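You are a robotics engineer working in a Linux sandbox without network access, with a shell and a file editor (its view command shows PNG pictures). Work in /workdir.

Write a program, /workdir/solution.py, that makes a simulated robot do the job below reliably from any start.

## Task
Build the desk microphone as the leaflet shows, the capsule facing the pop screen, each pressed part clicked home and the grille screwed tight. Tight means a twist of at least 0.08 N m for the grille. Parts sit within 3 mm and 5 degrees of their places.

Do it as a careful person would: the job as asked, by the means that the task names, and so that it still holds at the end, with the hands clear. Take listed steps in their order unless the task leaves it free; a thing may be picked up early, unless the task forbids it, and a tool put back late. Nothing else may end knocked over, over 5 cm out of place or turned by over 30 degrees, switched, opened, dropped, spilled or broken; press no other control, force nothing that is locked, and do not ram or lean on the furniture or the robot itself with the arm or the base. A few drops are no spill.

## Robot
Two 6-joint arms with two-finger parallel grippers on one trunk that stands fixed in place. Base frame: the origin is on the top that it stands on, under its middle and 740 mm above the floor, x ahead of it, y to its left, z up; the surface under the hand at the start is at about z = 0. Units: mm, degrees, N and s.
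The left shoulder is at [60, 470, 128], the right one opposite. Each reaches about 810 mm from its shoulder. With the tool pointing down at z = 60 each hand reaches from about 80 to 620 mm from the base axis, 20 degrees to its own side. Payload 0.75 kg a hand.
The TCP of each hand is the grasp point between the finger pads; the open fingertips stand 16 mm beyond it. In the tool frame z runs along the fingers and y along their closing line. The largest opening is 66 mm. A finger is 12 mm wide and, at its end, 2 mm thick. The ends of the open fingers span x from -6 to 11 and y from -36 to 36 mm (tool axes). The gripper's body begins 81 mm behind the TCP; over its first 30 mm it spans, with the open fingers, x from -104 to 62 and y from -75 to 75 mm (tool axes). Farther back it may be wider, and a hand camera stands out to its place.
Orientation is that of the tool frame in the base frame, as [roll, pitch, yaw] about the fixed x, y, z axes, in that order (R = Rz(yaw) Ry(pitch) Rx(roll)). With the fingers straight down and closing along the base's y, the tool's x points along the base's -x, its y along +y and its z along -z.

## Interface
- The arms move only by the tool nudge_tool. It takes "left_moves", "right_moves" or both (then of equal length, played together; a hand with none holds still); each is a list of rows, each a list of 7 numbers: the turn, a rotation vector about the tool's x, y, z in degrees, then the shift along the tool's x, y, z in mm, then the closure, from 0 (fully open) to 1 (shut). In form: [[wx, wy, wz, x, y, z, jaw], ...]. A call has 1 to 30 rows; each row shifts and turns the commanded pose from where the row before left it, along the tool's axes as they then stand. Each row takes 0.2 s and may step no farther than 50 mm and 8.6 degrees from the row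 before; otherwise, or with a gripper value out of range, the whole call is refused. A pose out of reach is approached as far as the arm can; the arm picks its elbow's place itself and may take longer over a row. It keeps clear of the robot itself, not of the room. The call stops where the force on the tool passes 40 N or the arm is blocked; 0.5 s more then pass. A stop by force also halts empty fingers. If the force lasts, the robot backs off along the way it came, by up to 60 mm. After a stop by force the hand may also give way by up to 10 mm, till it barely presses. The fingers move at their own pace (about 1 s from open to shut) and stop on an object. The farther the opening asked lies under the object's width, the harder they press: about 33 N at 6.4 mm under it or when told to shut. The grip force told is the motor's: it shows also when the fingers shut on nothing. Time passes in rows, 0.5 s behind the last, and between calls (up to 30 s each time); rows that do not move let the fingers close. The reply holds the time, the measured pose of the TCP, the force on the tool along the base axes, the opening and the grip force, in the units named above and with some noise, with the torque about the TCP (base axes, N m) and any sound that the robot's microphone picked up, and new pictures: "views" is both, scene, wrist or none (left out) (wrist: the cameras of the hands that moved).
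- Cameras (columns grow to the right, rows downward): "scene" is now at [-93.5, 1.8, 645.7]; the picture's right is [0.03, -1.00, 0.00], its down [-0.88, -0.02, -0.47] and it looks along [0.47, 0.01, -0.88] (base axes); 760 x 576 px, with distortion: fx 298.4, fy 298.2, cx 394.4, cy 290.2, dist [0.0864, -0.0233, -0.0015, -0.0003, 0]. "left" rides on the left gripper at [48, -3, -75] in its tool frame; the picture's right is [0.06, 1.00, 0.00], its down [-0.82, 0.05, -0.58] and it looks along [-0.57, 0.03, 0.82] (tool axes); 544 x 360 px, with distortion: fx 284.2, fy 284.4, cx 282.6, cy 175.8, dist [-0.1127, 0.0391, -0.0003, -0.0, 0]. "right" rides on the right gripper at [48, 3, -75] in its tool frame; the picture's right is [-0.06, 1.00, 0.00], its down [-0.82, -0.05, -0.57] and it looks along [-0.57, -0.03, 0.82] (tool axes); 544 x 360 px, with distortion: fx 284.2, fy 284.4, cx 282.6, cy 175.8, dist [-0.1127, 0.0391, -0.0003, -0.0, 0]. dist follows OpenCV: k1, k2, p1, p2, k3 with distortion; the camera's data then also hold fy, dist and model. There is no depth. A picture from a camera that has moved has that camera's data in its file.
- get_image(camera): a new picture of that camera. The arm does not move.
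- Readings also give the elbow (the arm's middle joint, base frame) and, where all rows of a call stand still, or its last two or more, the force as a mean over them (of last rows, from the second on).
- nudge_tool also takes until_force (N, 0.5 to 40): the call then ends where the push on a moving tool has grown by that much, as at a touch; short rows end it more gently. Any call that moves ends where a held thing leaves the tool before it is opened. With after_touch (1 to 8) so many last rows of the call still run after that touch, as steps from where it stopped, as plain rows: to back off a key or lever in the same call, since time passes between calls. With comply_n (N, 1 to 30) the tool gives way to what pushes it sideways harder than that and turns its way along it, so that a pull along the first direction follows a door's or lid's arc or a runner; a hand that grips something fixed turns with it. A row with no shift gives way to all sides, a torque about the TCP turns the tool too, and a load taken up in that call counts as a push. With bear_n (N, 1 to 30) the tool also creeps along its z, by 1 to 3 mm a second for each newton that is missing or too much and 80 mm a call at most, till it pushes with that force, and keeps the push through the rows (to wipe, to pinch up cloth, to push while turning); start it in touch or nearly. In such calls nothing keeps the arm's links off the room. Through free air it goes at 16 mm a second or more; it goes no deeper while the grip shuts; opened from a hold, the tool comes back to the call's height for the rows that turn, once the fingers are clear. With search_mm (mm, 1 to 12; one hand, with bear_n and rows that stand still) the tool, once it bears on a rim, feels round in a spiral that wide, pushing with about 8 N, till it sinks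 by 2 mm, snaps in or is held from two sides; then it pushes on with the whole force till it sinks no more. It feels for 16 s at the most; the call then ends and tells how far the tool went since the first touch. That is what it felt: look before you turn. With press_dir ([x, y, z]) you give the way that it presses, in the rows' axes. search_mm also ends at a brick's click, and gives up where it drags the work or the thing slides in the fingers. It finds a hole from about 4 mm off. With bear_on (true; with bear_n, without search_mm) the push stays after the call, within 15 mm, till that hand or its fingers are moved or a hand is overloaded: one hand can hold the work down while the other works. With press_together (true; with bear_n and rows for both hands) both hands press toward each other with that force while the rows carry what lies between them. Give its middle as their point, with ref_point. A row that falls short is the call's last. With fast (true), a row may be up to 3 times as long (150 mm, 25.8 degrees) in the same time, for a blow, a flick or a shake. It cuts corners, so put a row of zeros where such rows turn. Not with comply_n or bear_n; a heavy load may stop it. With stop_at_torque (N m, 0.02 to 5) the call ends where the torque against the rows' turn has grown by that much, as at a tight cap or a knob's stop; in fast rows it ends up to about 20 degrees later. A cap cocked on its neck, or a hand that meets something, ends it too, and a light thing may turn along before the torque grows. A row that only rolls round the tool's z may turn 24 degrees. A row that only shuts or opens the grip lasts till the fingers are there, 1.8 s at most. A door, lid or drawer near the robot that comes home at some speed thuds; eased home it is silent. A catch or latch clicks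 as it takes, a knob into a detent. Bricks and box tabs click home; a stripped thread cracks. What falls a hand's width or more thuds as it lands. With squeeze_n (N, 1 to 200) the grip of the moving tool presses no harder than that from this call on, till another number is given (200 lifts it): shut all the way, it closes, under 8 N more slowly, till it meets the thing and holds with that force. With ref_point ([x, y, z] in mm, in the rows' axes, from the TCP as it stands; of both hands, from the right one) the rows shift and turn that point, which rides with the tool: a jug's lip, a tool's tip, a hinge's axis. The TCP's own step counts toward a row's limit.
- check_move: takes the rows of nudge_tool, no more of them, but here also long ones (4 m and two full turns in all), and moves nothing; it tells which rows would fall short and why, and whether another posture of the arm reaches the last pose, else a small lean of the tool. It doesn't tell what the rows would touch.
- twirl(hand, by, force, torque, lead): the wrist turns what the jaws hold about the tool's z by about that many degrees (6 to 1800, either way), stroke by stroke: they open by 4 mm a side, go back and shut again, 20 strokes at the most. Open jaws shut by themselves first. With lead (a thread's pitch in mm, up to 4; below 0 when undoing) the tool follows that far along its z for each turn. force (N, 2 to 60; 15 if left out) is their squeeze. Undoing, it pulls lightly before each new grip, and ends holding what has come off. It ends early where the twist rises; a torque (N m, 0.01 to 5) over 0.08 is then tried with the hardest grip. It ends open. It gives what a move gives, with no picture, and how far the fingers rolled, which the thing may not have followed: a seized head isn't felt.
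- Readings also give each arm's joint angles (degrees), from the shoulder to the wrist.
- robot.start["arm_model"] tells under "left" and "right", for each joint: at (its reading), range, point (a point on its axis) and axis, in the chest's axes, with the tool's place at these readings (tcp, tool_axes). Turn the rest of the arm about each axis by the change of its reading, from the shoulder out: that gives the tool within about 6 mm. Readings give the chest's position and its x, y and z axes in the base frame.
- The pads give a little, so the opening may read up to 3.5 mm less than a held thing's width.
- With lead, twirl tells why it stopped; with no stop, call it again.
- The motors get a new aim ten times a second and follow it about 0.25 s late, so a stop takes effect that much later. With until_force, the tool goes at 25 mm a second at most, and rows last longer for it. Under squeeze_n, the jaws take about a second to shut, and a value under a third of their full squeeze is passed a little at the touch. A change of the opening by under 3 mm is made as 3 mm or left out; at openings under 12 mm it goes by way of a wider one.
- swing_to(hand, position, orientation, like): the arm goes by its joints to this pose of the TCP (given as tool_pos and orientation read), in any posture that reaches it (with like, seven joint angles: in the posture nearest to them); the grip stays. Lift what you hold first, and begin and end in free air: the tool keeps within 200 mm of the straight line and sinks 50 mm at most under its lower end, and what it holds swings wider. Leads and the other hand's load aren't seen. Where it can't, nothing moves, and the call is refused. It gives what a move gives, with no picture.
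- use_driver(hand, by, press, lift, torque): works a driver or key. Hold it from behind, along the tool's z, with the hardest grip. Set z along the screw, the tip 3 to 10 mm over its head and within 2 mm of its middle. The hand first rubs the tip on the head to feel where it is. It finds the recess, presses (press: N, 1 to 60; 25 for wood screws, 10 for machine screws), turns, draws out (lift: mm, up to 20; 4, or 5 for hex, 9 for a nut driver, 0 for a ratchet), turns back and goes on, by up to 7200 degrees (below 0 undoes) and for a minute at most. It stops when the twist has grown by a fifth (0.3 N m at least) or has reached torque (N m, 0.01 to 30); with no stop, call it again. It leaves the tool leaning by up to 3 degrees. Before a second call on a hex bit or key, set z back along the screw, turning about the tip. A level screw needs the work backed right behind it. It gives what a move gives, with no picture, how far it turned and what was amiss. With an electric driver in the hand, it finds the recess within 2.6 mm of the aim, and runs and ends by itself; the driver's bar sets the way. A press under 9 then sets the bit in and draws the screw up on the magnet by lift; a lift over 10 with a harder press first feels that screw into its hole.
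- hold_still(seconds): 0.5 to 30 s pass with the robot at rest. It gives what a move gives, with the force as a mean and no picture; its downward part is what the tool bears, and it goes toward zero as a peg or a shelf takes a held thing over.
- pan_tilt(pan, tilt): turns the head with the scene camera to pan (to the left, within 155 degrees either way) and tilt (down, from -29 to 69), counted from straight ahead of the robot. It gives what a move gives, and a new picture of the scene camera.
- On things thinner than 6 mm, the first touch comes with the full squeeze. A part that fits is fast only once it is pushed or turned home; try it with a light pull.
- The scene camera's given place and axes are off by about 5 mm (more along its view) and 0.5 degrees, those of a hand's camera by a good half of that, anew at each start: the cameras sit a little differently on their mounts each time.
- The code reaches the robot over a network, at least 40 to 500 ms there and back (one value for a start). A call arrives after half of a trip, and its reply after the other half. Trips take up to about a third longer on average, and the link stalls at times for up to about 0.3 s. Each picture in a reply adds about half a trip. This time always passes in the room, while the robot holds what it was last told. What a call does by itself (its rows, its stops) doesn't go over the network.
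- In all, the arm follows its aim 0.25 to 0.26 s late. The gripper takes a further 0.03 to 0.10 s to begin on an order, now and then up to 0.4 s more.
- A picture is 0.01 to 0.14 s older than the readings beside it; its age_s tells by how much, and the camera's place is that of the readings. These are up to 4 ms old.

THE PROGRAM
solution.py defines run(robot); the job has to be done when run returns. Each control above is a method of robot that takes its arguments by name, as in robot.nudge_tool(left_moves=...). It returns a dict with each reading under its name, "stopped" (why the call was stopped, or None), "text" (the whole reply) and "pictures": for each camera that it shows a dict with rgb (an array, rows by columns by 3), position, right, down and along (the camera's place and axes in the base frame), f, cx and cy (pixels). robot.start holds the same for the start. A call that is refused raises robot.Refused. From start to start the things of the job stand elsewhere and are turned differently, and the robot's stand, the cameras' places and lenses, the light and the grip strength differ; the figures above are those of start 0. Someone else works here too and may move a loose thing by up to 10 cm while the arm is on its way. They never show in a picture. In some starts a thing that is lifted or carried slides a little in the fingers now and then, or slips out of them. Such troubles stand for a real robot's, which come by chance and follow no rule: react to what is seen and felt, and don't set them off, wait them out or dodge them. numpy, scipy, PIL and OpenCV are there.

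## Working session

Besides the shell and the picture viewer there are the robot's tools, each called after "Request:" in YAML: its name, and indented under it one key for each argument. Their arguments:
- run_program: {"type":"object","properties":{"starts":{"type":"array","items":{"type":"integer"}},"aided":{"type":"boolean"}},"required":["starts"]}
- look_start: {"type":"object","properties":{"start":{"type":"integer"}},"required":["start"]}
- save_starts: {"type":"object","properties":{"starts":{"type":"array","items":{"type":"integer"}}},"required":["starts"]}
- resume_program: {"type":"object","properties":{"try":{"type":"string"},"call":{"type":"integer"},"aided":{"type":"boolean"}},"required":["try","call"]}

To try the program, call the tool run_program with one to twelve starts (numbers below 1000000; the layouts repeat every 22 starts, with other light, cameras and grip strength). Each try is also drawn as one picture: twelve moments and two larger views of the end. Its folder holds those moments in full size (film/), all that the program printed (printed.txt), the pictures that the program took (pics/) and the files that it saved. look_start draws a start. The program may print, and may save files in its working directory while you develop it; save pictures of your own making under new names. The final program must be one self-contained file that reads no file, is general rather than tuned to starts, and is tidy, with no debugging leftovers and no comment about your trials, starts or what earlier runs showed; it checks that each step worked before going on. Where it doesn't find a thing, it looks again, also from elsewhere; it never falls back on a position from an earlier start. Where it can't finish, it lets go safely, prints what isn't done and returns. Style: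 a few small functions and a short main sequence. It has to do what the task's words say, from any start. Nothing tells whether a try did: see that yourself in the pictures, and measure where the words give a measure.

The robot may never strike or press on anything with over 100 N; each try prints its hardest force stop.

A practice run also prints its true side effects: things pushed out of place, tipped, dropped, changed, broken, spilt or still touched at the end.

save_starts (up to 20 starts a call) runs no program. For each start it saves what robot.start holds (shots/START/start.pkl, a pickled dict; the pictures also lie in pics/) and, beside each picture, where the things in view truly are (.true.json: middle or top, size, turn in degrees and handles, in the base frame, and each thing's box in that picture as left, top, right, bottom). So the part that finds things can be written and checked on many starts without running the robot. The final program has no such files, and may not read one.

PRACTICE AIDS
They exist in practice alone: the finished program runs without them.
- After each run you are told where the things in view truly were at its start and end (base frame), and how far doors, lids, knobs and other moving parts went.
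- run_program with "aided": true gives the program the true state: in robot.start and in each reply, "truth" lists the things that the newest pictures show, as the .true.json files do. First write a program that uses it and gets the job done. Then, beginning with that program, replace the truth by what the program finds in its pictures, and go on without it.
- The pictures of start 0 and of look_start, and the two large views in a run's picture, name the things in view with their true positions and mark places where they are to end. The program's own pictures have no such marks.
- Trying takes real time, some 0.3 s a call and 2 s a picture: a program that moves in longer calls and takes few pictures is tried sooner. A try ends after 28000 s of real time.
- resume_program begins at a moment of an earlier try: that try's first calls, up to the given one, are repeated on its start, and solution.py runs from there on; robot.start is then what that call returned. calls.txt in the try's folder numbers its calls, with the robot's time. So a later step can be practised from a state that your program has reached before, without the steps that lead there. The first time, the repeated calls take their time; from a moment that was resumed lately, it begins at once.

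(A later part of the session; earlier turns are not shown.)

```bash
cd /workdir; cat src/30_pictures.py src/40_parts.py
```

```text
# ---------------------------------------------------------------- pictures

FINGER = np.array([[17.4, 19.7, -25], [9.2, 2.1, 16], [9.2, 0, 16], [-0.5, 0, 16], [-22.7, 6.1, -45]])


def finger_corners(opening):
    return [(FINGER + Y * opening / 2) * [1, side, 1] for side in (1, -1)]


class Picture:
    """One camera picture, with the means to fit shapes to its edges. Poses here are in the camera's frame."""

    def __init__(self, data):
        self.rgb = data['rgb']
        axes = Rotation.from_matrix(np.column_stack([data['right'], data['down'], data['along']])).as_matrix()
        self.camera = pose(data['position'], axes)
        self.lens = np.array([[data['f'], 0, data['cx']], [0, data['fy'], data['cy']], [0, 0, 1]])
        self.distortion = np.asarray(data['dist'], float)
        self.tone = np.sqrt(cv2.GaussianBlur(self.rgb.astype(np.float32), (0, 0), 0.7) + 4)
        self.light = cv2.GaussianBlur((self.rgb.astype(np.float32) / 255) ** 2.2, (0, 0), 0.7)
        self.free = np.ones(self.rgb.shape[:2], np.uint8)
        self.maps = None

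    def project(self, points):
        k1, k2, p1, p2, k3 = self.distortion
        x, y = np.clip(points[..., :2] / np.maximum(points[..., 2:], 1), -1.6, 1.6).T
        r = x * x + y * y
        g = 1 + r * (k1 + r * (k2 + r * k3))
        bent = np.array([x * g + 2 * p1 * x * y + p2 * (r + 2 * x * x), y * g + p1 * (r + 2 * y * y) + 2 * p2 * x * y])
        return bent.T * np.diag(self.lens)[:2] + self.lens[:2, 2]

    def rays(self, pixels):
        xy = cv2.undistortPoints(np.asarray(pixels, float).reshape(-1, 1, 2), self.lens, self.distortion)[:, 0]
        return np.c_[xy, np.ones(len(xy))]

    def shows(self, pixels):
        u, v = np.round(pixels).astype(int).T
        height, width = self.free.shape
        return (u.clip(3, width - 4) == u) & (v.clip(3, height - 4) == v) & (self.free[v % height, u % width] > 0)

    def mask_fingers(self, hand, opening):
        for corners, aside in zip(finger_corners(opening), (2000, -2000)):
            uv = self.project(apply(hand, corners))
            out = uv[1] + 1.6 * (uv[0] - uv[1])
            shade = np.int32([[out, *uv[1:4], uv[3] + 1.6 * (uv[4] - uv[3]), [aside, 900], [aside, out[1]]]])
            cv2.fillPoly(self.free, shade, 0)
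            cv2.polylines(self.free, shade, True, 0, 7)

    def silhouette(self, shape, T):
        mask = np.zeros_like(self.free)
        for solid in shape:
            corners = apply(T @ solid.frame, solid.corners())
            if corners[:, 2].max() > 20:
                cv2.fillConvexPoly(mask, cv2.convexHull(self.project(corners).round().astype(np.int32)), 1)
        return mask

    def tints(self, bare):
        """For each pixel: how much lighter, redder and bluer it is than the bare pixels, and the first squared."""
        logs = np.log(self.tone ** 2 + 4)
        red, green, blue = np.moveaxis(logs - np.median(logs[bare], 0), 2, 0)
        light = (red + green + blue) / 3
        return np.dstack([light, red - green, blue - green, light ** 2])

    def trace(self, shape, T, cover=()):
        """The edge points that should show, with their pixels, normals and weights."""
        eye = inv(T)[:3, 3]
        p, t, w = outline(shape, eye)
        seen = apply(T, p)
        for solid in cover:
            w = w * ~solid.hides(seen, np.zeros(3), 1.0)
        uv = self.project(seen)
        normal = unit(self.project(apply(T, p + 0.1 * t)) - uv)[:, ::-1] * [1, -1]
        keep = (w > 0.02) & self.shows(uv) & (seen[:, 2] > 20)
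        return p[keep], uv[keep], normal[keep], w[keep]

    def nearest_edges(self, uv, normal, spread):
        """For each pixel, how far along its normal the likeliest edge lies and how clear it is.

        Edges are chosen by tone, so that dark ones count, and placed by light, so that blur does not move them.
        """
        reach = np.ceil(2.5 * spread) + 2.5
        steps = np.arange(-reach, reach + 0.01, 0.5)
        across = np.array([-1.2, 0, 1.2])[:, None] * (normal[:, ::-1] * [1, -1])[:, None, None]
        at = (uv[:, None, None] + steps[:, None, None] * normal[:, None, None] + across).reshape(len(uv), -1, 2)
        slopes = []
        for image in (self.tone, self.light):
            line = cv2.remap(image, at.astype(np.float32), None, cv2.INTER_LINEAR, borderMode=cv2.BORDER_REPLICATE)
            line = line.reshape(len(uv), -1, 3, 3).mean(2)
            change = line[:, 2:] - line[:, :-2]
            slope = np.sqrt(change.mean(2) ** 2 + 3 * change.var(2))
            slopes.append((slope[:, :-2], slope[:, 1:-1], slope[:, 2:]))
        rows, steps = np.arange(len(uv)), steps[2:-2]
        a, b, c = slopes[0]
        merit = ((b >= a) & (b > c)) * np.sqrt(np.maximum(b - 0.04, 0)) * np.exp(-0.5 * (steps / spread) ** 2)
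        chosen = merit.argmax(1)
        clear = (merit.max(1) > 0) * (1 - 0.04 / (b[rows, chosen] ** 2 + 0.04))
        a, b, c = slopes[1]
        nearness = ((b >= a) & (b > c)) * np.maximum(1.6 - abs(steps - steps[chosen, None]), 0)
        peak = rows, nearness.argmax(1)
        exact = steps[peak[1]] + (a - c)[peak] / 4 / np.minimum((a - 2 * b + c)[peak], -1e-9)
        return np.where(nearness.max(1) > 0, exact, steps[chosen]), clear

    def edge_maps(self):
        """How much each pixel looks like an edge, for twelve directions."""
        if self.maps is None:
            tone = cv2.GaussianBlur(self.tone, (0, 0), 0.8)
            gx, gy = (cv2.Sobel(tone, cv2.CV_32F, k, 1 - k, scale=1 / 8) for k in (1, 0))
            xx, xy, yy = (gx * gx).mean(2), (gx * gy).mean(2), (gy * gy).mean(2)
            slopes = np.sqrt([abs(xx * c * c + 2 * xy * c * s + yy * s * s)
                              for c, s in np.float32(turn(Z, np.arange(0, 180, 15))[:, :2, 0])])
            maps = np.tanh(np.maximum(slopes - np.roll(slopes, 6, 0), 0) / 0.2)
            self.maps = np.where(self.free > 0, maps, np.float32(0.15))
        return self.maps

    def votes(self, shape, T, reach, cover=()):
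        """How well the outline matches when shifted by up to reach pixels, and its middle pixel."""
        _, uv, normal, w = self.trace(shape, T, cover)
        size = 2 * reach + 1
        total = np.zeros((size, size), np.float32)
        if len(uv) < 10:
            return total, self.lens[:2, 2]
        maps, (height, width) = self.edge_maps(), self.free.shape
        for (u, v), k, weight in zip(np.round(uv).astype(int) - reach, np.round(heading(normal.T) / 15) % 12, w):
            patch = maps[int(k), max(v, 0):v + size, max(u, 0):u + size]
            total[max(-v, 0):height - v, max(-u, 0):width - u] += np.float32(weight) * (patch - np.float32(0.15))
        return total / w.sum(), uv.mean(0)

    def slide(self, shape, T, reach, cover=()):
        """The best shift of the whole outline across the picture: its score and the pose."""
        votes, middle = self.votes(shape, T, reach, cover)
        step = np.array(np.unravel_index(votes.argmax(), votes.shape))[::-1] - reach
        a, b = unit(self.rays([middle, middle + step]))
        return votes.max(), twist(np.r_[np.degrees(np.cross(a, b)), 0, 0, 0]) @ T

    def motion(self, T, points):
        """How the pixels of the points move with each of the six twists of T."""
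        nudged = [points + 0.01 * np.radians(np.cross(axis, points)) for axis in np.eye(3)]
        nudged += [points + 0.01 * axis for axis in np.eye(3)]
        return np.stack([self.project(apply(T, p)) - self.project(apply(T, points)) for p in nudged], -1) / 0.01

    def refine(self, shape, T, prior, covariance, spreads=(4, 3, 2, 1.5, 1.2, 1.2), cover=()):
        """Draws the outline onto the edges: the share that found one, the pose and its covariance."""
        known = inv(covariance)
        for spread in spreads:
            p, uv, normal, weight = self.trace(shape, T, cover)
            if len(p) < 10:
                return 0, prior, covariance
            offset, clear = self.nearest_edges(uv, normal, spread)
            J, strayed, step = np.einsum('ni,nij->nj', normal, self.motion(T, p)), between(prior, T), np.zeros(6)
            for _ in range(5):
                w = weight * clear / (1 + ((offset - J @ step) / (0.6 * spread)) ** 2) ** 2
                H = J.T * w @ J / 4 + known
                step = np.linalg.solve(H, J.T * w @ offset / 4 - known @ strayed)
            T = T @ twist(step)
        return w.sum() / weight.sum(), T, inv(H)

    def fit(self, shape, prior, covariance, cover=(), tries=40):
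        """Searches all the poses that the covariance allows; gives what refine gives."""
        points = self.trace(shape, prior, cover)[0]
        if len(points) < 10:
            return 0, prior, covariance
        motion = self.motion(prior, points)
        blur = np.sqrt(np.einsum('nij,jk,nik->ni', motion, covariance, motion).max())
        starts = [prior]
        if blur > 1.5:
            draws = np.random.default_rng(0).multivariate_normal(np.zeros(6), covariance, min(tries, int(3 * blur)))
            middle = motion.mean(0)
            draws -= draws @ middle.T @ inv(middle @ covariance @ middle.T) @ middle @ covariance
            slid = [self.slide(shape, prior @ twist(v), int(min(3 * blur + 2, 110)), cover) for v in (0 * draws[0], *draws)]
            starts += [T for _, T in sorted(slid, key=lambda s: -s[0])[:4]]
        fits = [self.refine(shape, T, prior, covariance, cover=cover) for T in starts]
        return max(fits, key=lambda f: f[0] - 0.002 * between(prior, f[1]) @ inv(covariance) @ between(prior, f[1]))


# ---------------------------------------------------------------- the things of the job

PAD = np.array([3.0, 0, 9])  # the middle of the finger pads in the tool frame
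TIP = np.array([4.5, 0, 12.3])  # where they take hold of something that lies flat
ANY_TURN = np.arange(0, 360, 15)
HALF_TURN = np.array([0, 180])
ANY_SIDE = range(0, 180, 15)
UPRIGHT, SLANTED, FLAT = (0, 15, -15, 30, -30), (45, -45, 55, -55), (65, -65, 75, -75, 90, -90)
POST, SHAFT, SOCKET = shift(35, 0), shift(-12, -32), shift(-60, 0)
PLATE = 18  # the height of the foot's plate


def pinches(lowest, width, tilts=UPRIGHT, sides=(0,), frame=np.eye(4), cost=0, at=PAD):
    """Grasps across a part's axis whose fingertips stay above lowest: (tool pose, width, cost)."""
    return [(frame @ shift(z=lowest + 7 * np.cos(np.radians(t)) + 6.5 * abs(np.sin(np.radians(t))))
             @ turn(Z, side) @ turn(Y, 180 + t) @ shift(*-at), width, cost + (abs(t) - abs(tilts[0])) / 25)
            for side in sides for t in tilts]


def rim_pinches(tilts, rolls=(0,)):
    """Grasps across the capsule's disc, which lies flat at first."""
    return [(shift(z=28.8) @ turn(X, roll) @ turn(Y, 180 + way * t) @ shift(*-TIP), 32, 0)
            for t in tilts for roll in rolls for way in (1, -1)]


def overturned(height):
    return shift(z=height) @ turn(X, 180)


@dataclass(eq=False)
class Thing:
    """Something on the bench. Its frame has z up, as it stands in the finished microphone."""
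    name: str
    shape: list
    turns: np.ndarray  # the turns about z that leave it the same
    tint: tuple  # how much lighter, redder and bluer than the table it looks, and how patchy
    tips: tuple = (0,)  # by how much it can be tipped over and rest on the table, the usual way first
    seat: np.ndarray = None  # its pose on the foot
    depth: float = 0  # how far it slides onto its seat
    above: float = 0  # how much higher it has to pass on its way there
    clicks: bool = False
    grasps: list = ()  # for putting it in place
    spare: list = ()  # for turning it over
    squeeze: float = 200
    home: bool = False  # whether it was heard to click
    astray: bool = False  # whether it may have fallen, any way up
    rest: np.ndarray = None  # its pose relative to its spot
    spot: object = None  # x, y, yaw, and how far it is raised and leans

    def pose(self):
        x, y, yaw, z, *leaning = self.spot.value
        return shift(x, y, z) @ turn(Z, yaw) @ twist([*leaning, 0, 0, 0, 0]) @ self.rest

    def points(self):
        return np.vstack([apply(solid.frame, solid.corners()) for solid in self.shape])

    def turn_shows(self, tip):
        """Whether its turn about its own axis is known well enough when it is tipped over by so much."""
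        return tip < 30 or 0 not in self.tips or len(self.turns) > 2

    def resting(self, tip):
        """Its pose on the table, tipped over by so much, with its middle over the origin."""
        points = apply(turn(Y, tip), self.points())
        return shift(-(points[:, 0].min() + points[:, 0].max()) / 2, 0, -points[:, 2].min() * (tip != 0)) @ turn(Y, tip)


def make_foot():
    return Thing('foot', [
        Solid((180.3, 110.3), 2.2, 19, bevel=5, crease=0), Solid(12, 19, 59.7, POST, weight=0.5, base=0),
        Solid((8.1, 8.1), 59.7, 73.7, POST, base=0), Solid(10.9, 19, 20.3, SHAFT, weight=0.5),
        Solid(5.9, 20.3, 29, SHAFT, weight=0.5, base=0), Solid((18.1, 18.1), 19, 33.6, SOCKET, weight=0.7, base=0.3),
        Solid((9.2, 9.2), 33.6, 33.6, SOCKET)], np.array([0]), (-0.75, -0.05, 0.1, 0.2))


def make_rack():
    return Thing('rack', [Solid((150, 60), 0, 20)], HALF_TURN, (-0.2, 0.2, -0.25, 0.25))


def make_leaflet():
    return Thing('leaflet', [Solid((420, 8), 0, 297, shift(0, -96) @ turn(X, -27))], np.array([0]), (0.1, 0, 0, 0.6))


def make_parts():
    """The parts in the order of the leaflet."""
    disc = shift(z=28.8) @ turn(Y, 90)
    return [
        Thing('gain knob', [Solid(22.5, 0, 17.4, crease=0), Solid(18.3, 17.4, 17.4)], ANY_TURN, (-0.05, 0.1, -0.3, 0.25), (0, 90, 180),
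              SHAFT @ shift(z=20.2), depth=9, clicks=True, grasps=pinches(3, 23),
              spare=pinches(1.5, 23, SLANTED + FLAT) + pinches(1.5, 23, SLANTED, frame=overturned(17.4))),
        Thing('stem tube', [Solid(22, 0, 29.6, bore=13.1)], ANY_TURN, (-0.35, 0, 0, 0.3), (0, 90), POST @ shift(z=18), depth=56,
              grasps=pinches(10, 22), spare=pinches(9, 22, SLANTED + FLAT)),
        Thing('rubber damper', [Solid(38, 0, 12.2, bore=13.1)], ANY_TURN, (-0.45, 0.75, -0.1, 0.3), (0, 90), POST @ shift(z=47.3), depth=26.7,
              grasps=pinches(1.5, 38), spare=pinches(1.5, 38, SLANTED + FLAT), squeeze=11),
        Thing('bottom cup', [Solid(49.9, 0, 7.8), Solid(43, 7.8, 24.5, base=0.3), Solid(39.9, 26, 26),
                             Solid((2.3, 27), 24.7, 24.7, weight=1.5)], HALF_TURN, (-0.1, -0.03, 0.04, 0.25), (0, 101, 180),
              POST @ shift(z=60), depth=14, clicks=True, grasps=pinches(10, 43, sides=ANY_SIDE),
              spare=pinches(9.5, 43, SLANTED + FLAT, ANY_SIDE) + pinches(12, 50, SLANTED, ANY_SIDE, overturned(26))),
        Thing('circuit board', [Solid((1.6, 26), 0, 63, bevel=0.2, crease=0.3), Solid((11.7, 17.7), 36, 54, crease=0.5)],
              HALF_TURN, (-0.6, 0.4, -0.2, 0.3), (88,), POST @ shift(z=78), depth=8, clicks=True,
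              grasps=pinches(39, 12, sides=(90,)) + pinches(38, 26, UPRIGHT + SLANTED + FLAT, cost=3, at=TIP)),
        Thing('brass band', [Solid(53.1, 0, 10.3, bore=44)], ANY_TURN, (-0.5, 0.08, -0.25, 0.25), (0, 90), POST @ shift(z=68), depth=18, above=56,
              grasps=pinches(1.5, 53), spare=pinches(1.5, 53, SLANTED + FLAT)),
        Thing('body sleeve', [Solid(49.9, 0, 63.5, bore=43.9)], ANY_TURN, (-0.8, -0.6, 0.13, 0.5), (0, 90), POST @ shift(z=78), depth=8, above=56,
              grasps=pinches(38, 50), spare=pinches(26, 50, SLANTED + FLAT)),
        Thing('capsule deck', [Solid(43, 0, 6.5, weight=0.3), Solid(50.3, 6.5, 16), Solid(41.7, 16, 23.3, base=0.3),
                               Solid((4.8, 13), 23, 23, weight=1.5)], HALF_TURN, (-1.05, 0, 0.07, 0.25), (0, 90, 180),
              POST @ shift(z=135), depth=7, clicks=True, grasps=pinches(7, 50, sides=ANY_SIDE),
              spare=pinches(4, 50, SLANTED + FLAT, ANY_SIDE) + pinches(4, 50, SLANTED, ANY_SIDE, overturned(23.3))),
        Thing('capsule', [Solid(31.8, -6.1, 6.1, disc, crease=0.5), Solid((11.9, 17.9), 7.1, 13.8, crease=0.5),
                          Solid((4.2, 12), 0, 7.1, crease=0.5), Solid(24.6, 6.1, 6.1, disc, weight=0.5),
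                          Solid(24.6, 6.1, 6.1, disc @ turn(Y, 180), weight=0.5)], HALF_TURN, (-0.25, 0.15, -0.55, 0.3), (90,),
              POST @ shift(z=151.3), depth=7, clicks=True,
              grasps=rim_pinches((45, 60, 75)), spare=rim_pinches((75, 90, 105, 120), (0, 25, -25, 50, -50))),
        Thing('grille', [Solid(50, -14, 0, turn(X, 180), bore=42), Solid(49, 1, 65, bevel=14.5, crease=0, base=0)],
              ANY_TURN, (-0.2, 0, 0.03, 0.45), (90, 0), POST @ shift(z=151), depth=8, above=40,
              grasps=pinches(24, 49, UPRIGHT + SLANTED + FLAT)),
        Thing('pop screen', [Solid((8, 8), 0, 14), Solid((13.8, 13.8), 14, 43.6, crease=0.4),
                             Solid(6.9, 43.6, 114, base=0),
                             Solid(92.5, -4.5, 4.5, shift(z=159.4) @ turn(Y, 90), bevel=4.5, crease=0)], HALF_TURN, (-0.8, -0.03, 0.1, 0.3), (91,),
              SOCKET @ shift(z=19.6), depth=14, clicks=True,
              grasps=pinches(26, 14, SLANTED + FLAT, (0, 90)) + pinches(26, 14, SLANTED + FLAT, cost=3, at=TIP)
              + [grasp for z in (47, 67, 87) for grasp in pinches(z, 7, SLANTED + FLAT, ANY_SIDE, cost=z / 20)])]
```

```bash
cd /workdir; cat src/50_belief.py src/60_arm.py
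```

```text
# ---------------------------------------------------------------- what is known, and how well

class Belief:
    """One Kalman filter over the errors of the arms and the spots of the things."""

    NOISE = np.diag(np.array([0.15, 0.15, 0.1, 0.25, 0.25, 0.3]) ** 2)

    def __init__(self):
        self.mean, self.covariance = np.zeros(0), np.zeros((0, 0))

    def unknown(self, value, sigma):
        index = len(self.mean) + np.arange(len(sigma))
        self.mean = np.r_[self.mean, value]
        self.covariance = np.pad(self.covariance, (0, len(sigma)))
        self.covariance[index, index] = np.square(sigma)
        return Unknown(self, index)

    def predict(self, model, unknowns):
        """The pose that model() gives, how it depends on the unknowns, and its covariance."""
        T, J = model(), np.zeros((6, len(self.mean)))
        for k in np.concatenate([u.index for u in unknowns]):
            self.mean[k] += 0.01
            J[:, k] = between(T, model()) / 0.01
            self.mean[k] -= 0.01
        return T, J, J @ self.covariance @ J.T + self.NOISE

    def learn(self, model, unknowns, seen, covariance):
        """Takes in that the predicted pose, sharpened by a picture, has become seen."""
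        before = self.mean.copy()
        for _ in range(3):
            T, J, S = self.predict(model, unknowns)
            gain = self.covariance @ J.T @ inv(S)
            self.mean = before + gain @ (between(T, seen) + J @ (self.mean - before))
        self.covariance = self.covariance - gain @ (S - covariance) @ gain.T


class Unknown:
    def __init__(self, belief, index):
        self.belief, self.index = belief, index

    @property
    def value(self):
        return self.belief.mean[self.index]

    @property
    def sigma(self):
        return np.sqrt(self.belief.covariance[self.index, self.index])

    def loosen(self, sigma):
        self.belief.covariance[self.index, self.index] += np.square(sigma)


# ---------------------------------------------------------------- an arm

UPPER_ARM, FOREARM, HAND = np.array([59.6, 0, 300]), 300, 199.8
LOWEST, HIGHEST = np.array([-165, -98, 22, -168, 12, -168]), np.array([165, 66, 172, 168, 121, 168])
PARKED = np.array([0, -14, 90, 0, 104, 0.0])
PLAY = np.array([0.16, 0.9, 0.35, 0.08, 0.25, 0.2])  # how far friction keeps a moving joint behind its command
STIFFNESS = np.array([300, 300, 300, 60, 120, 60])  # N m per radian
WIDEST = 66
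MOUNTS = {'left': [-28.07, -26.48, 83.6, 48, -3, -75], 'right': [-26.9, -28.55, 90.16, 48, 3, -75]}
FINGER_BALLS = np.array([[1.5, 1, 15, 1], [7.5, 1, 15, 1], [4, 2.5, 9, 4], [3, 4.5, 0, 7], [2, 9, -18, 11],
                         [0, 14, -42, 17], [0, 17, -66, 20]])
HAND_BALLS = np.array([[0, -55, -100, 24], [0, -20, -102, 26], [0, 20, -102, 26], [0, 55, -100, 24],
                       [46, -9, -90, 17], [46, 9, -90, 17], [-48, 0, -112, 24], [-78, 0, -116, 26],
                       [-102, 0, -120, 26], [0, 0, -135, 36], [0, 0, -170, 33], [0, 0, -200, 33]])


class Arm:
    """Moves one arm by its joints. Poses are true ones: the readings corrected by the calibration."""

    def __init__(self, robot, side, belief):
        self.robot, self.side, self.sign = robot, side, {'left': -1, 'right': 1}[side]
        self.shoulder = np.array([60, -470 * self.sign, 128.0])
        self.offsets = belief.unknown(np.zeros(6), [2, 2, 2.5, 4, 4, 4])
        self.flange = belief.unknown([0, 0, 0, -1, 0, -1], [0.3, 0.3, 0.3, 0.7, 0.5, 0.7])
        self.mount = twist(np.array(MOUNTS[side]))
        self.jaw, self.slack, self.load, self.held, self.clicked = 0.0, np.zeros(6), None, None, False
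        self.read(robot.start)

    # kinematics

    def links(self, joints):
        """The frames of the forearm and of the tool."""
        q1, q2, q3, q4, q5, q6 = np.moveaxis(joints * [self.sign, 1, 1, self.sign, 1, self.sign], -1, 0)
        forearm = pose(self.shoulder) @ turn(Z, q1) @ turn(Y, q2) @ pose(UPPER_ARM) @ turn(Y, q3)
        return forearm, forearm @ shift(z=FOREARM) @ turn(Z, q4) @ turn(Y, q5) @ turn(Z, q6) @ shift(z=HAND)

    def angles(self, T):
        """The inverse of links, with the elbow up and the wrist bent down."""
        x, y, z = np.moveaxis(T[..., :3, 3] - HAND * T[..., :3, 2] - self.shoulder, -1, 0)
        upper, far, crank = np.linalg.norm(UPPER_ARM), np.sqrt(x * x + y * y + z * z), heading(UPPER_ARM[::-2])
        elbow = np.arccos(np.clip((far ** 2 - upper ** 2 - FOREARM ** 2) / (2 * upper * FOREARM), -1, 1))
        q1, q3 = heading((x, y)), np.degrees(elbow) + crank
        q2 = heading((z, np.hypot(x, y))) - heading((upper + FOREARM * np.cos(elbow), FOREARM * np.sin(elbow))) - crank
        M = np.moveaxis(turn(Y, -q2 - q3) @ turn(Z, -q1) @ T, (-2, -1), (0, 1))
        q4, q5, q6 = heading(M[:, 2]), np.degrees(np.arccos(M[2, 2].clip(-1, 1))), heading((-M[2, 0], M[2, 1]))
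        return np.stack([self.sign * q1, q2, q3, self.sign * q4, q5, self.sign * q6], -1)

    def tool(self, joints=None):
        return self.links((self.joints if joints is None else joints) + self.offsets.value)[1] @ twist(self.flange.value)

    def camera(self):
        return self.tool() @ self.mount

    def solve(self, T):
        return self.angles(T @ inv(twist(self.flange.value))) - self.offsets.value

    def strain(self, joints):
        """A cost that grows toward the joints' limits and is infinite beyond them."""
        room = np.minimum(joints - LOWEST, HIGHEST - joints)
        room[..., 2] = np.minimum(room[..., 2], room[..., 2] + self.offsets.value[2])
        cost = (np.maximum(1 - room / 20, 0) ** 2).sum(-1) * 3 + (joints[..., 3] / 70) ** 2 + (joints[..., 5] / 200) ** 2
        wrist = apply(self.links(joints)[0], [FOREARM * Z])[..., 0, :] - self.shoulder
        ahead = (wrist * turn(Z, self.sign * joints[..., 0])[..., :3, 0]).sum(-1)
        return np.where((room.min(-1) > 0) & (ahead > 70), cost, np.inf)

    def balls(self, joints, opening, load=np.zeros((0, 3))):
        """Centres and radii of balls that fill the arm and cover the points of its load."""
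        fingers = FINGER_BALLS + [0, opening / 2, 0, 0]
        hand = np.vstack([fingers, fingers * [1, -1, 1, 1], HAND_BALLS, np.c_[load, np.zeros(len(load))]])
        forearm = apply(self.links(joints + self.offsets.value)[0], np.outer(np.arange(0, FOREARM, 43), Z))
        return np.concatenate([apply(self.tool(joints), hand[:, :3]), forearm], -2), np.r_[hand[:, 3], [35] * 7]

    def lever(self, point):
        """How a point that rides with the tool moves with each joint, in mm per degree."""
        here = apply(self.tool(), [point])
        return (apply(self.tool(self.joints + 0.01 * np.eye(6)), [point]) - here)[:, 0].T / 0.01

    # readings and moves

    def read(self, reply):
        axes = Rotation.from_euler('xyz', reply[self.side + '_orientation'], degrees=True).as_matrix()
        self.joints = self.angles(pose(reply[self.side + '_tool_pos'], axes))
        self.force = np.array(reply[self.side + '_contact_force'])
        self.opening, self.reply = reply[self.side + '_opening'], reply
        self.clicked |= 'snap' in reply.get('heard', '')
        return reply

    def picture(self):
        self.command([self.joints + self.slack], views='wrist')
        picture = Picture(self.reply['pictures'][self.side])
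        picture.mask_fingers(inv(self.mount), self.opening)
        return picture

    def find_mount(self):
        """Places the camera by the edges of the fingers in its picture."""
        picture = Picture(self.robot.start['pictures'][self.side])
        edges = [Wire([(c[k], c[k + 1]) for c in finger_corners(self.opening) for k in (0, 2, 3)])]
        prior, covariance = inv(self.mount), np.diag(np.array([0.3, 0.3, 0.3, 4, 4, 4]) ** 2)
        fits = [picture.refine(edges, prior @ shift(*v), prior, covariance, (8, 5, 3, 2, 1.5))
                for v in itertools.product((-4, 0, 4), (-3, 0, 3), (-4, 0, 4))]
        self.mount = inv(max(fits, key=lambda f: f[0])[1])

    def rows(self, commands):
        poses = self.links(np.array(commands))[1]
        return [[*between(a, b).tolist(), self.jaw] for a, b in zip(poses, poses[1:])]

    def barred(self, path):
        """The places on a path, from 0 to 1, where the robot says that it would fall short."""
        picks = np.linspace(len(path) - 1, 0, min(len(path), 30)).round().astype(int)[::-1]
        text = self.robot.check_move(**{self.side + '_moves': self.rows([self.joints + self.slack, *path[picks]])})['text']
        short = re.search(r'fall short: row ([\d, ]+)', text)
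        return [int(row) / len(picks) for row in short[1].split(',')] if short else []

    def command(self, commands, **options):
        """Plays joint commands; tells whether they ran to their end."""
        last = self.joints + self.slack
        for k in range(0, len(commands), 30):
            batch = [last, *commands[k:k + 30]]
            self.read(self.robot.nudge_tool(**{self.side + '_moves': self.rows(batch)}, **options))
            last = batch[-1]
            if self.reply['stopped'] or 'out of reach' in self.reply['text']:
                self.slack = np.zeros(6)
                return False
            self.slack = last - self.joints
        return True

    def follow(self, path, **options):
        """Goes through free air along a path of joint angles, leading each joint by its play."""
        steps = np.diff([self.joints, *path], axis=0)
        leads, lead = [], self.slack.clip(-PLAY, PLAY)
        for step in steps:
            lead = np.where(abs(step) > 0.03, PLAY * np.sign(step), lead)
            leads.append(lead)
        before = self.joints
        done = self.command([self.joints + leads[0], *(np.array(path) + leads)], **options)
        if not done:
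            raise Trouble(f'the {self.side} arm was stopped: {self.reply["stopped"] or "out of reach"}')
        ran = (abs(self.joints - before) > 0.3) & (abs(steps[-1]) > 0.1)
        self.slack = np.where(ran, lead, self.slack.clip(-PLAY, PLAY))

    def pace(self, a, b, step=36):
        """The joint angles on the way from a to b, a row apart."""
        tools = self.links(np.linspace(a, b, 9))[1]
        longest = 8 * np.max([abs(np.linalg.norm(between(A, B).reshape(2, 3), axis=1)) for A, B in zip(tools, tools[1:])], 0)
        return np.linspace(a, b, int(max(longest[0] / 6.5, longest[1] / step)) + 2)[1:]

    def line(self, target, step=12, **options):
        """Moves the tool in a straight line."""
        start = self.tool()
        way = between(start, target)
        count = int(max(np.linalg.norm(way[:3]) / 4, np.linalg.norm(way[3:]) / step)) + 1
        path = self.solve(np.array([start @ twist(way * (k + 1) / count) for k in range(count)]))
        if np.isinf(self.strain(path[-1].clip(LOWEST + 1, HIGHEST - 1))) or abs(path - path.clip(LOWEST, HIGHEST)).max() > 5:
            raise Trouble(f'the {self.side} arm does not reach far enough')
        self.follow(path, **options)

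    def settle(self, target, point=PAD, tolerance=0.5, tries=6):
        """Corrects until a point that rides with the tool is where the target pose has it."""
        for _ in range(tries):
            miss = apply(target, [point])[0] - apply(self.tool(), [point])[0]
            if np.linalg.norm(miss * [1, 1, 0.4]) < tolerance and np.linalg.norm(between(self.tool(), target)[:3]) < 0.8:
                return
            self.follow([self.solve(target)])

    def press(self, target, point, force, lowest=-6):
        """Slides straight down toward the target pose and pushes, by up to force, where it meets resistance.

        Gives the height above the target at which it ends.
        """
        def height():
            return (apply(self.tool(), [point]) - apply(target, [point]))[0, 2]

        push, step = 0, 2
        for _ in range(45):
            before = height()
            if push > force or before < lowest or self.clicked:
                break
            aim = self.solve(shift(z=before - step) @ target)
            way = self.solve(shift(z=before - 2 * step) @ target) - self.joints
            lead = np.where(abs(way) > 0.03, PLAY * np.sign(way), self.slack.clip(-PLAY, PLAY))
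            spring = np.degrees(np.degrees(self.lever(point)[2]) / 1000 * -push / STIFFNESS)
            if not self.command([aim + lead + spring]):
                break
            moved = before - height()
            push = push + 6 if moved < 0.35 * step else max(push - 2.5 * max(moved - step, 0), 0)
            step = np.clip(min(moved * 1.5, height() / 2), 2, 7)
        return height()

    def feel_in(self, force):
        """Feels round for the opening under the held part and pushes it in."""
        down = (-self.tool()[2, :3]).tolist()
        self.command([self.joints + self.slack] * 2, bear_n=force, search_mm=3, press_dir=down)
        self.slack = np.zeros(6)

    def relax(self):
        """Takes all spring out of the joints."""
        self.command([self.joints])

    def grip(self, opening, **options):
        self.jaw = float(np.clip(1 - opening / WIDEST, 0, 1))
        self.read(self.robot.nudge_tool(**{self.side + '_moves': [[0] * 6 + [self.jaw]]}, **options))
```

```bash
cd /workdir; cat src/70_bench.py src/75_finding.py src/80_plans.py
```

```text
# ---------------------------------------------------------------- the bench

POLE = [Solid(116, 0, 14), Solid(92, 0, 82), Solid(44, 0, 700, shift(12) @ turn(Y, -15))]
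BASE = [Solid(210, 0, 80), Solid(140, 80, 160)]


class Bench:
    """The two arms and all that stands between them."""

    def __init__(self, robot):
        self.robot, self.belief = robot, Belief()
        self.arms = [Arm(robot, side, self.belief) for side in ('left', 'right')]
        self.foot, self.rack, self.leaflet, self.parts = make_foot(), make_rack(), make_leaflet(), make_parts()
        self.standing = []

    def put(self, thing, rest, spot, sigma):
        """Notes that a thing stands at a spot: x, y, yaw and, unless it lies flat on the table, lift and lean."""
        thing.rest, thing.spot = rest, self.belief.unknown([*spot, 0, 0, 0][:6], [*sigma, 0, 0, 0][:6])
        if thing not in self.standing:
            self.standing.append(thing)

    def leave(self, thing, T):
        """Notes that a thing was let go at T."""
        middle = apply(T, thing.points()).mean(0)
        self.put(thing, shift(*-middle) @ T, [*middle[:2], 0, middle[2]], [1.5, 1.5, 1.5, 1.5, 2, 2])

    def other(self, arm):
        return self.arms[arm is self.arms[0]]

    def fixed(self):
        return POLE + [solid for arm in self.arms for solid in moved(BASE, shift(*arm.shoulder[:2]))]

    def solids(self, skip=()):
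        return [solid for thing in self.standing if thing not in skip
                for solid in moved(thing.shape, thing.pose()) if not solid.mark]

    # keeping clear

    def clearance(self, arm, joints, opening, load=np.zeros((0, 3)), skip=(), tips=0):
        """The smallest gap between the arm and the things, for each of the postures.

        The fingertips and the load count as that much farther from the table as tips says.
        """
        centres, radii = arm.balls(joints, opening, load)
        gap = centres[..., 2] + tips * (radii < 12)
        for solid in self.fixed() + self.solids(skip):
            gap = np.minimum(gap, solid.distance(centres))
        return (gap - radii).min(-1)

    def apart(self, arm, joints, opening, load=np.zeros((0, 3))):
        """The smallest gap between the arm in these postures and the other one as it stands."""
        other = self.other(arm)
        (a, ra), (b, rb) = arm.balls(joints, opening, load), other.balls(other.joints, other.opening)
        return (np.linalg.norm(a[..., None, :] - b, axis=-1) - ra[:, None] - rb).min((-1, -2))

    def route(self, arm, goal, margin=25):
        """A path of joint angles to the goal that keeps clear, by way of raised postures where needed."""
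        load = apply(arm.held, arm.load.points()) if arm.load else np.zeros((0, 3))

        def gaps(path):
            return np.minimum(self.clearance(arm, path, arm.opening, load), self.apart(arm, path, arm.opening, load))

        ends = np.array([arm.joints, goal])
        tight, checked, refusals = np.minimum(gaps(ends) - 1.5, margin), {}, 0

        def free(a, b):
            key = a.tobytes() + b.tobytes()
            if key not in checked:
                path = np.linspace(a, b, int(abs(b - a).max() / 1.5) + 2)
                away = np.linalg.norm(arm.tool(path)[:, None, :3, 3] - arm.tool(ends)[:, :3, 3], axis=-1)
                checked[key] = (gaps(path) >= np.minimum((tight + 0.15 * away).min(1), margin)).all()
            return checked[key]

        raises = np.array([[0, a, b, 0, -a - b, 0] for a in (0, -5, -12, -22, -36, -50) for b in (0, -10, -25, -45, 15, 35)])
        vias = [[end] + [q for q in (end + raises[1:]).clip(LOWEST + 5, HIGHEST - 5) if np.isfinite(arm.strain(q))] for end in ends]
        ways = [np.array([ends[0], a, b, goal]) for a, b in itertools.product(*vias)]
        for way in sorted(ways, key=lambda w: np.linalg.norm(np.diff(w, axis=0), axis=1).sum()):
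            if free(*way[:2]) and free(*way[2:]) and free(*way[1:3]):
                path = np.vstack([arm.pace(a, b) for a, b in zip(way, way[1:]) if (a != b).any()])
                if not arm.barred(path):
                    return path
                refusals += 1
                if refusals > 12:
                    break
        if margin > 8:
            return self.route(arm, goal, margin / 2)
        raise Trouble(f'the {arm.side} arm finds no clear way')

    def park(self, arm):
        if abs(arm.joints - PARKED)[:3].max() > 15:
            arm.follow(self.route(arm, PARKED))

    def go(self, arm, target, margin=25):
        self.park(self.other(arm))
        arm.follow(self.route(arm, arm.solve(target), margin))

    # looking

    def look(self, arm, thing, picture=None, needed=0.3):
        """Fits a standing thing in the hand's picture and learns from it; gives its pose, or None."""
        picture = picture or arm.picture()
        arm.offsets.loosen([0.03] * 6)
        unknowns = [arm.offsets, arm.flange, thing.spot]

        def model():
            return inv(arm.camera()) @ thing.pose()

        cover = moved(self.solids([thing]), inv(arm.camera()))
        cover += moved(arm.load.shape, inv(arm.mount) @ arm.held) if arm.load else []
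        prior, _, covariance = self.belief.predict(model, unknowns)
        quality, seen, covariance = picture.fit(thing.shape, prior, covariance, cover)
        if quality < needed:
            return None
        self.belief.learn(model, unknowns, seen, covariance)
        return arm.camera() @ seen

    def viewpoints(self, arm, point, distance, slopes=(65, 80), margin=30):
        """Clear tool poses whose camera sees the point past the fingertips, the easiest first, with their costs."""
        sight = turn(Y, -16)[:3, 2] * distance + arm.mount[:3, 3]
        poses = np.array([pose(point) @ turn(Z, a) @ turn(Y, 106 + slope) @ pose(-sight)
                          for a in ANY_TURN for slope in slopes])
        joints = arm.solve(poses)
        cost = arm.strain(joints) + abs(joints - arm.joints).max(-1) / 60
        cost += np.where(self.clearance(arm, joints, arm.opening) < margin, np.inf, 0)
        return [(cost[k], poses[k]) for k in np.argsort(cost) if np.isfinite(cost[k])]


# ---------------------------------------------------------------- finding things in a picture

GRID = 3  # mm between the places that are tried
PLACES = np.stack(np.meshgrid(np.arange(-360, 600, GRID), np.arange(-540, 540, GRID), [0.0]), -1)[:, :, 0]
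SURE = 0.2  # the score from which a find counts


def oddness(means, tint):
    """How unlike a tint the means of Picture.tints are; about 1 is still the same."""
    looks = np.concatenate([means[..., :3], np.sqrt(abs(means[..., 3:] - means[..., :1] ** 2))], -1)
    return np.linalg.norm((looks - tint) / ([0.3, 0.08, 0.1, 0.15] + np.abs(tint) * [0.25, 0.5, 0.6, 0.2]), axis=-1)


class Search:
    """The search for one thing in one picture: colour tells where to try, the outline whether it is there."""

    def __init__(self, bench, picture, thing):
        self.picture, self.thing, self.view = picture, thing, inv(picture.camera)
        others = bench.fixed() + bench.solids([thing])
        self.cover, self.places = moved(others, self.view), PLACES.copy()
        plates = moved(bench.foot.shape[:1], bench.foot.pose()) if bench.foot in bench.standing and thing.astray else []
        for plate in plates:
            self.places[plate.distance(PLACES + 10 * Z) < 0, 2] = PLATE
        tall = [solid for solid in others if not any((solid.frame == plate.frame).all() for plate in plates)]
        self.open = (picture.free * (1 - cv2.dilate(picture.silhouette(tall, self.view), np.ones((5, 5))))).astype(np.float32)
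        near = self.pixels(PLACES[np.linalg.norm(PLACES - [200, 0, 0], axis=-1) < 330])
        u, v = near[picture.shows(near)].round().astype(int).T
        bare = self.open[v, u] > 0
        self.tints = picture.tints((v[bare], u[bare]) if bare.sum() > 100 else picture.free > 0)

    def pixels(self, points):
        seen = apply(self.view, points.reshape(-1, 3))
        return np.where(seen[:, 2:] > 40, self.picture.project(seen), -9).reshape(*points.shape[:-1], 2)

    def proposals(self, rest, count):
        """The places whose colours suit the thing best."""
        size = np.ptp(apply(rest, self.thing.points()), axis=0)
        width = int(np.sqrt(size[0] * size[1]) / GRID * 0.9) | 1
        at = self.pixels(self.places + size[2] / 2 * Z).astype(np.float32)
        sums, share = (cv2.blur(cv2.remap(image, at, None, cv2.INTER_LINEAR), (width, width))
                       for image in (self.tints * self.open[..., None], self.open))
        odd = oddness(sums / np.maximum(share, 0.01)[..., None], self.thing.tint) + 2 * (1 - share) ** 2
        for _ in range(count):
            best = np.unravel_index(odd.argmin(), odd.shape)
            if odd[best] > 2.5:
                return
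            yield self.places[best]
            cv2.circle(odd, (int(best[1]), int(best[0])), int(0.7 * width), 9, -1)

    def rate(self, T, reach):
        """Slides the thing from T onto the edges near by: its score and its pose, at the same height."""
        shape, eye = self.thing.shape, self.picture.camera[:3, 3]
        votes, seen = self.picture.slide(shape, self.view @ T, reach, self.cover)
        middle = self.thing.points().mean(0)
        before, after = apply(T, [middle])[0], apply(self.picture.camera @ seen, [middle])[0]
        return votes, pose(eye + (after - eye) * (before - eye)[2] / (after - eye)[2] - before) @ T

    def judge(self, T):
        """How surely the thing is at T, by its outline and its colours, with that pose trimmed."""
        votes, T = self.rate(T, 3)
        seen = self.view @ T
        inside = self.picture.silhouette(self.thing.shape, seen) * self.open > 0
        if not inside.any():
            return 0, T
        share = self.picture.trace(self.thing.shape, seen, self.cover)[3].sum() / outline(self.thing.shape, inv(seen)[:3, 3])[2].sum()
        return votes * np.sqrt(share) * np.exp(-oddness(self.tints[inside].mean(0), self.thing.tint) ** 2 / 6), T

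    def best(self, tips):
        """The likeliest score, rest and spot."""
        finds = [(0, None, None)]
        for tip in tips:
            rest = self.thing.resting(tip)
            radius = np.linalg.norm(np.ptp(apply(rest, self.thing.points())[:, :2], axis=0)) / 2
            for place in self.proposals(rest, 3 if radius > 70 else 8):
                pixels = radius * self.picture.lens[0, 0] / np.linalg.norm(place - self.picture.camera[:3, 3])
                span = 360 / len(self.thing.turns) if tip in (0, 180) else 360
                yaws = np.arange(0, span, np.clip(200 / pixels, 5, 15) if span > 15 else span)
                tries = [(*self.rate(pose(place) @ turn(Z, yaw) @ rest, int(0.6 * pixels) + 4), yaw) for yaw in yaws]
                for _, T, yaw in sorted(tries, key=lambda t: -t[0])[:3]:
                    score, T = self.judge(T)
                    finds.append((score, rest, [*(T @ inv(rest))[:2, 3], yaw, place[2]]))
        return max(finds, key=lambda find: find[0])


# ---------------------------------------------------------------- choosing grasps

BACK_OFF = 45  # how far behind a grasp the hand stops to look
SPARE = 16  # how much wider than a part the fingers open
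HOVER = 18  # how far above everything a part is brought over its seat


def holds(bench, part, T, grasps, lift=25, support=None):
    """The ways to hold a part at T, coming from behind and going up by lift: {(arm, grasp): [(cost, tool), ...]}."""
    found = {}
    for arm, g in itertools.product(bench.arms, grasps):
        grasp, width, _ = [*part.grasps, *part.spare][g]
        if own_room(part, grasp, width) > 6:
            for tool in T @ turn(Z, part.turns) @ grasp:
                if tool[2, 2] < 0.1 and np.linalg.norm(tool[:3, 3] - HAND * tool[:3, 2] - arm.shoulder) < 610:
                    found.setdefault((arm, width), []).append((g, tool))
    ways = {}
    for (arm, width), options in found.items():
        tools, opening = np.array([tool for _, tool in options]), min(width + SPARE, WIDEST)
        joints = arm.solve(np.array([tools, tools @ shift(z=-BACK_OFF), shift(z=lift) @ tools]))
        cost = arm.strain(joints).max(0) + np.where(np.ptp(joints, axis=0).max(-1) < 40, 0, np.inf)
        which = np.isfinite(cost)
        touch = bench.clearance(arm, joints[:, which], opening, skip=[part]).min(0)
        room = bench.clearance(arm, joints[:, which], opening, skip=[part, support], tips=20).min(0)
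        cost[which] += np.where(touch > -0.5, 16 * np.maximum(1 - room / 22, 0) ** 3, np.inf)
        for k in np.argsort(cost)[:np.isfinite(cost).sum()]:
            ways.setdefault((arm, options[k][0]), []).append((cost[k], tools[k]))
    return ways


def own_room(part, grasp, width):
    """The gap between a part and the body of the hand that holds it."""
    return min((solid.distance(apply(grasp, HAND_BALLS[:, :3])) - HAND_BALLS[:, 3]).min() for solid in part.shape)


@dataclass
class Carry:
    cost: float
    arm: Arm
    start: np.ndarray  # the tool's pose at the pick
    goal: np.ndarray  # and where it lets go
    width: float
    tip: float = None  # how the part is to rest on the table; None: it goes to its seat


def carries(part, starts, goals, tip=None):
    """The ways for one hand to get from the starts to the goals, the easiest first."""
    found = []
    for arm, g in starts.keys() & goals.keys():
        _, width, cost = [*part.grasps, *part.spare][g]
        for (a, start), (b, goal) in itertools.product(starts[arm, g][:4], goals[arm, g][:3]):
            swing = abs(arm.solve(start) - arm.solve(goal)).max() / 200
            found.append(Carry(cost * (tip is None) + a + b + swing, arm, start, goal, width, tip))
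    return sorted(found, key=lambda carry: carry.cost)


def permitted(arm, tool):
    """Whether the robot lets the hand come to this pose, and a little beyond, without meeting its own body."""
    around = arm.solve(np.array([shift(x, y) @ tool for x, y in ((4, 0), (0, 4), (-4, 0), (0, -4))]))
    above = around[0] * [1, 0, 0, 1, 1, 1] + PARKED * [0, 1, 1, 0, 0, 0]
    path = np.vstack([np.linspace(arm.joints, above, 8)[1:], np.linspace(above, around[0], 6)[1:], around])
    return max(arm.barred(path), default=0) < 0.8


def first_permitted(ways):
    known = {}
    for way in ways[:60]:
        for tool in (way.start, way.goal):
            if (way.arm, tool.tobytes()) not in known:
                known[way.arm, tool.tobytes()] = permitted(way.arm, tool)
            if not known[way.arm, tool.tobytes()]:
                break
        else:
            return way
    return None


def free_places(bench, part, tip):
    """Poses on the table, well clear of all else, where a part could be laid: the handiest first."""
    rest, solids = part.resting(tip), bench.fixed() + bench.solids([part])
    yaws = (0,) if tip in (0, 180) else range(0, 360, 30)
    spots = np.array(list(itertools.product(range(60, 361, 20), range(-320, 321, 20), [15])))
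    room = np.min([solid.distance(spots) for solid in solids], 0)
    merit, places = np.minimum(room, 90) - np.linalg.norm(spots - [220, 0, 0], axis=1) / 8, []
    while len(places) < 8 * len(yaws) and merit.max() > -np.inf:
        spot = spots[merit.argmax()]
        merit[np.linalg.norm(spots - spot, axis=1) < 70] = -np.inf
        places += [shift(*spot[:2]) @ turn(Z, yaw) @ rest for yaw in yaws]
    return [T for T in places if min(solid.distance(apply(T, part.points())).min() for solid in solids) > 15]


def plan(bench, part):
    """The next carry: straight to the seat, else to a place on the table from which the seat is easier to reach."""
    seating, every = range(len(part.grasps)), range(len(part.grasps) + len(part.spare))
    starts = holds(bench, part, part.pose(), every, support=bench.rack)
    seats = holds(bench, part, bench.foot.pose() @ part.seat, seating, part.depth + part.above + HOVER, bench.foot)
    best = first_permitted(carries(part, starts, seats)) if part.turn_shows(lean(part.pose())) else None
    if best and best.cost < 9:
        return best
    relays = []
    for tip in sorted(part.tips):
        for T in free_places(bench, part, tip):
            there = holds(bench, part, T, {g for _, g in [*starts, *seats]})
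            onward = carries(part, there, seats) if part.turn_shows(tip) else []
            for way in carries(part, starts, there, tip)[:4]:
                way.cost += onward[0].cost + 4 if onward else 40 + tip
                relays.append(way)
        if relays and min(way.cost for way in relays) < 40:
            break
    best = first_permitted(sorted(relays + [best] * bool(best), key=lambda way: way.cost))
    if best is None:
        raise Trouble(f'no hand can take the {part.name} where it lies')
    return best
```

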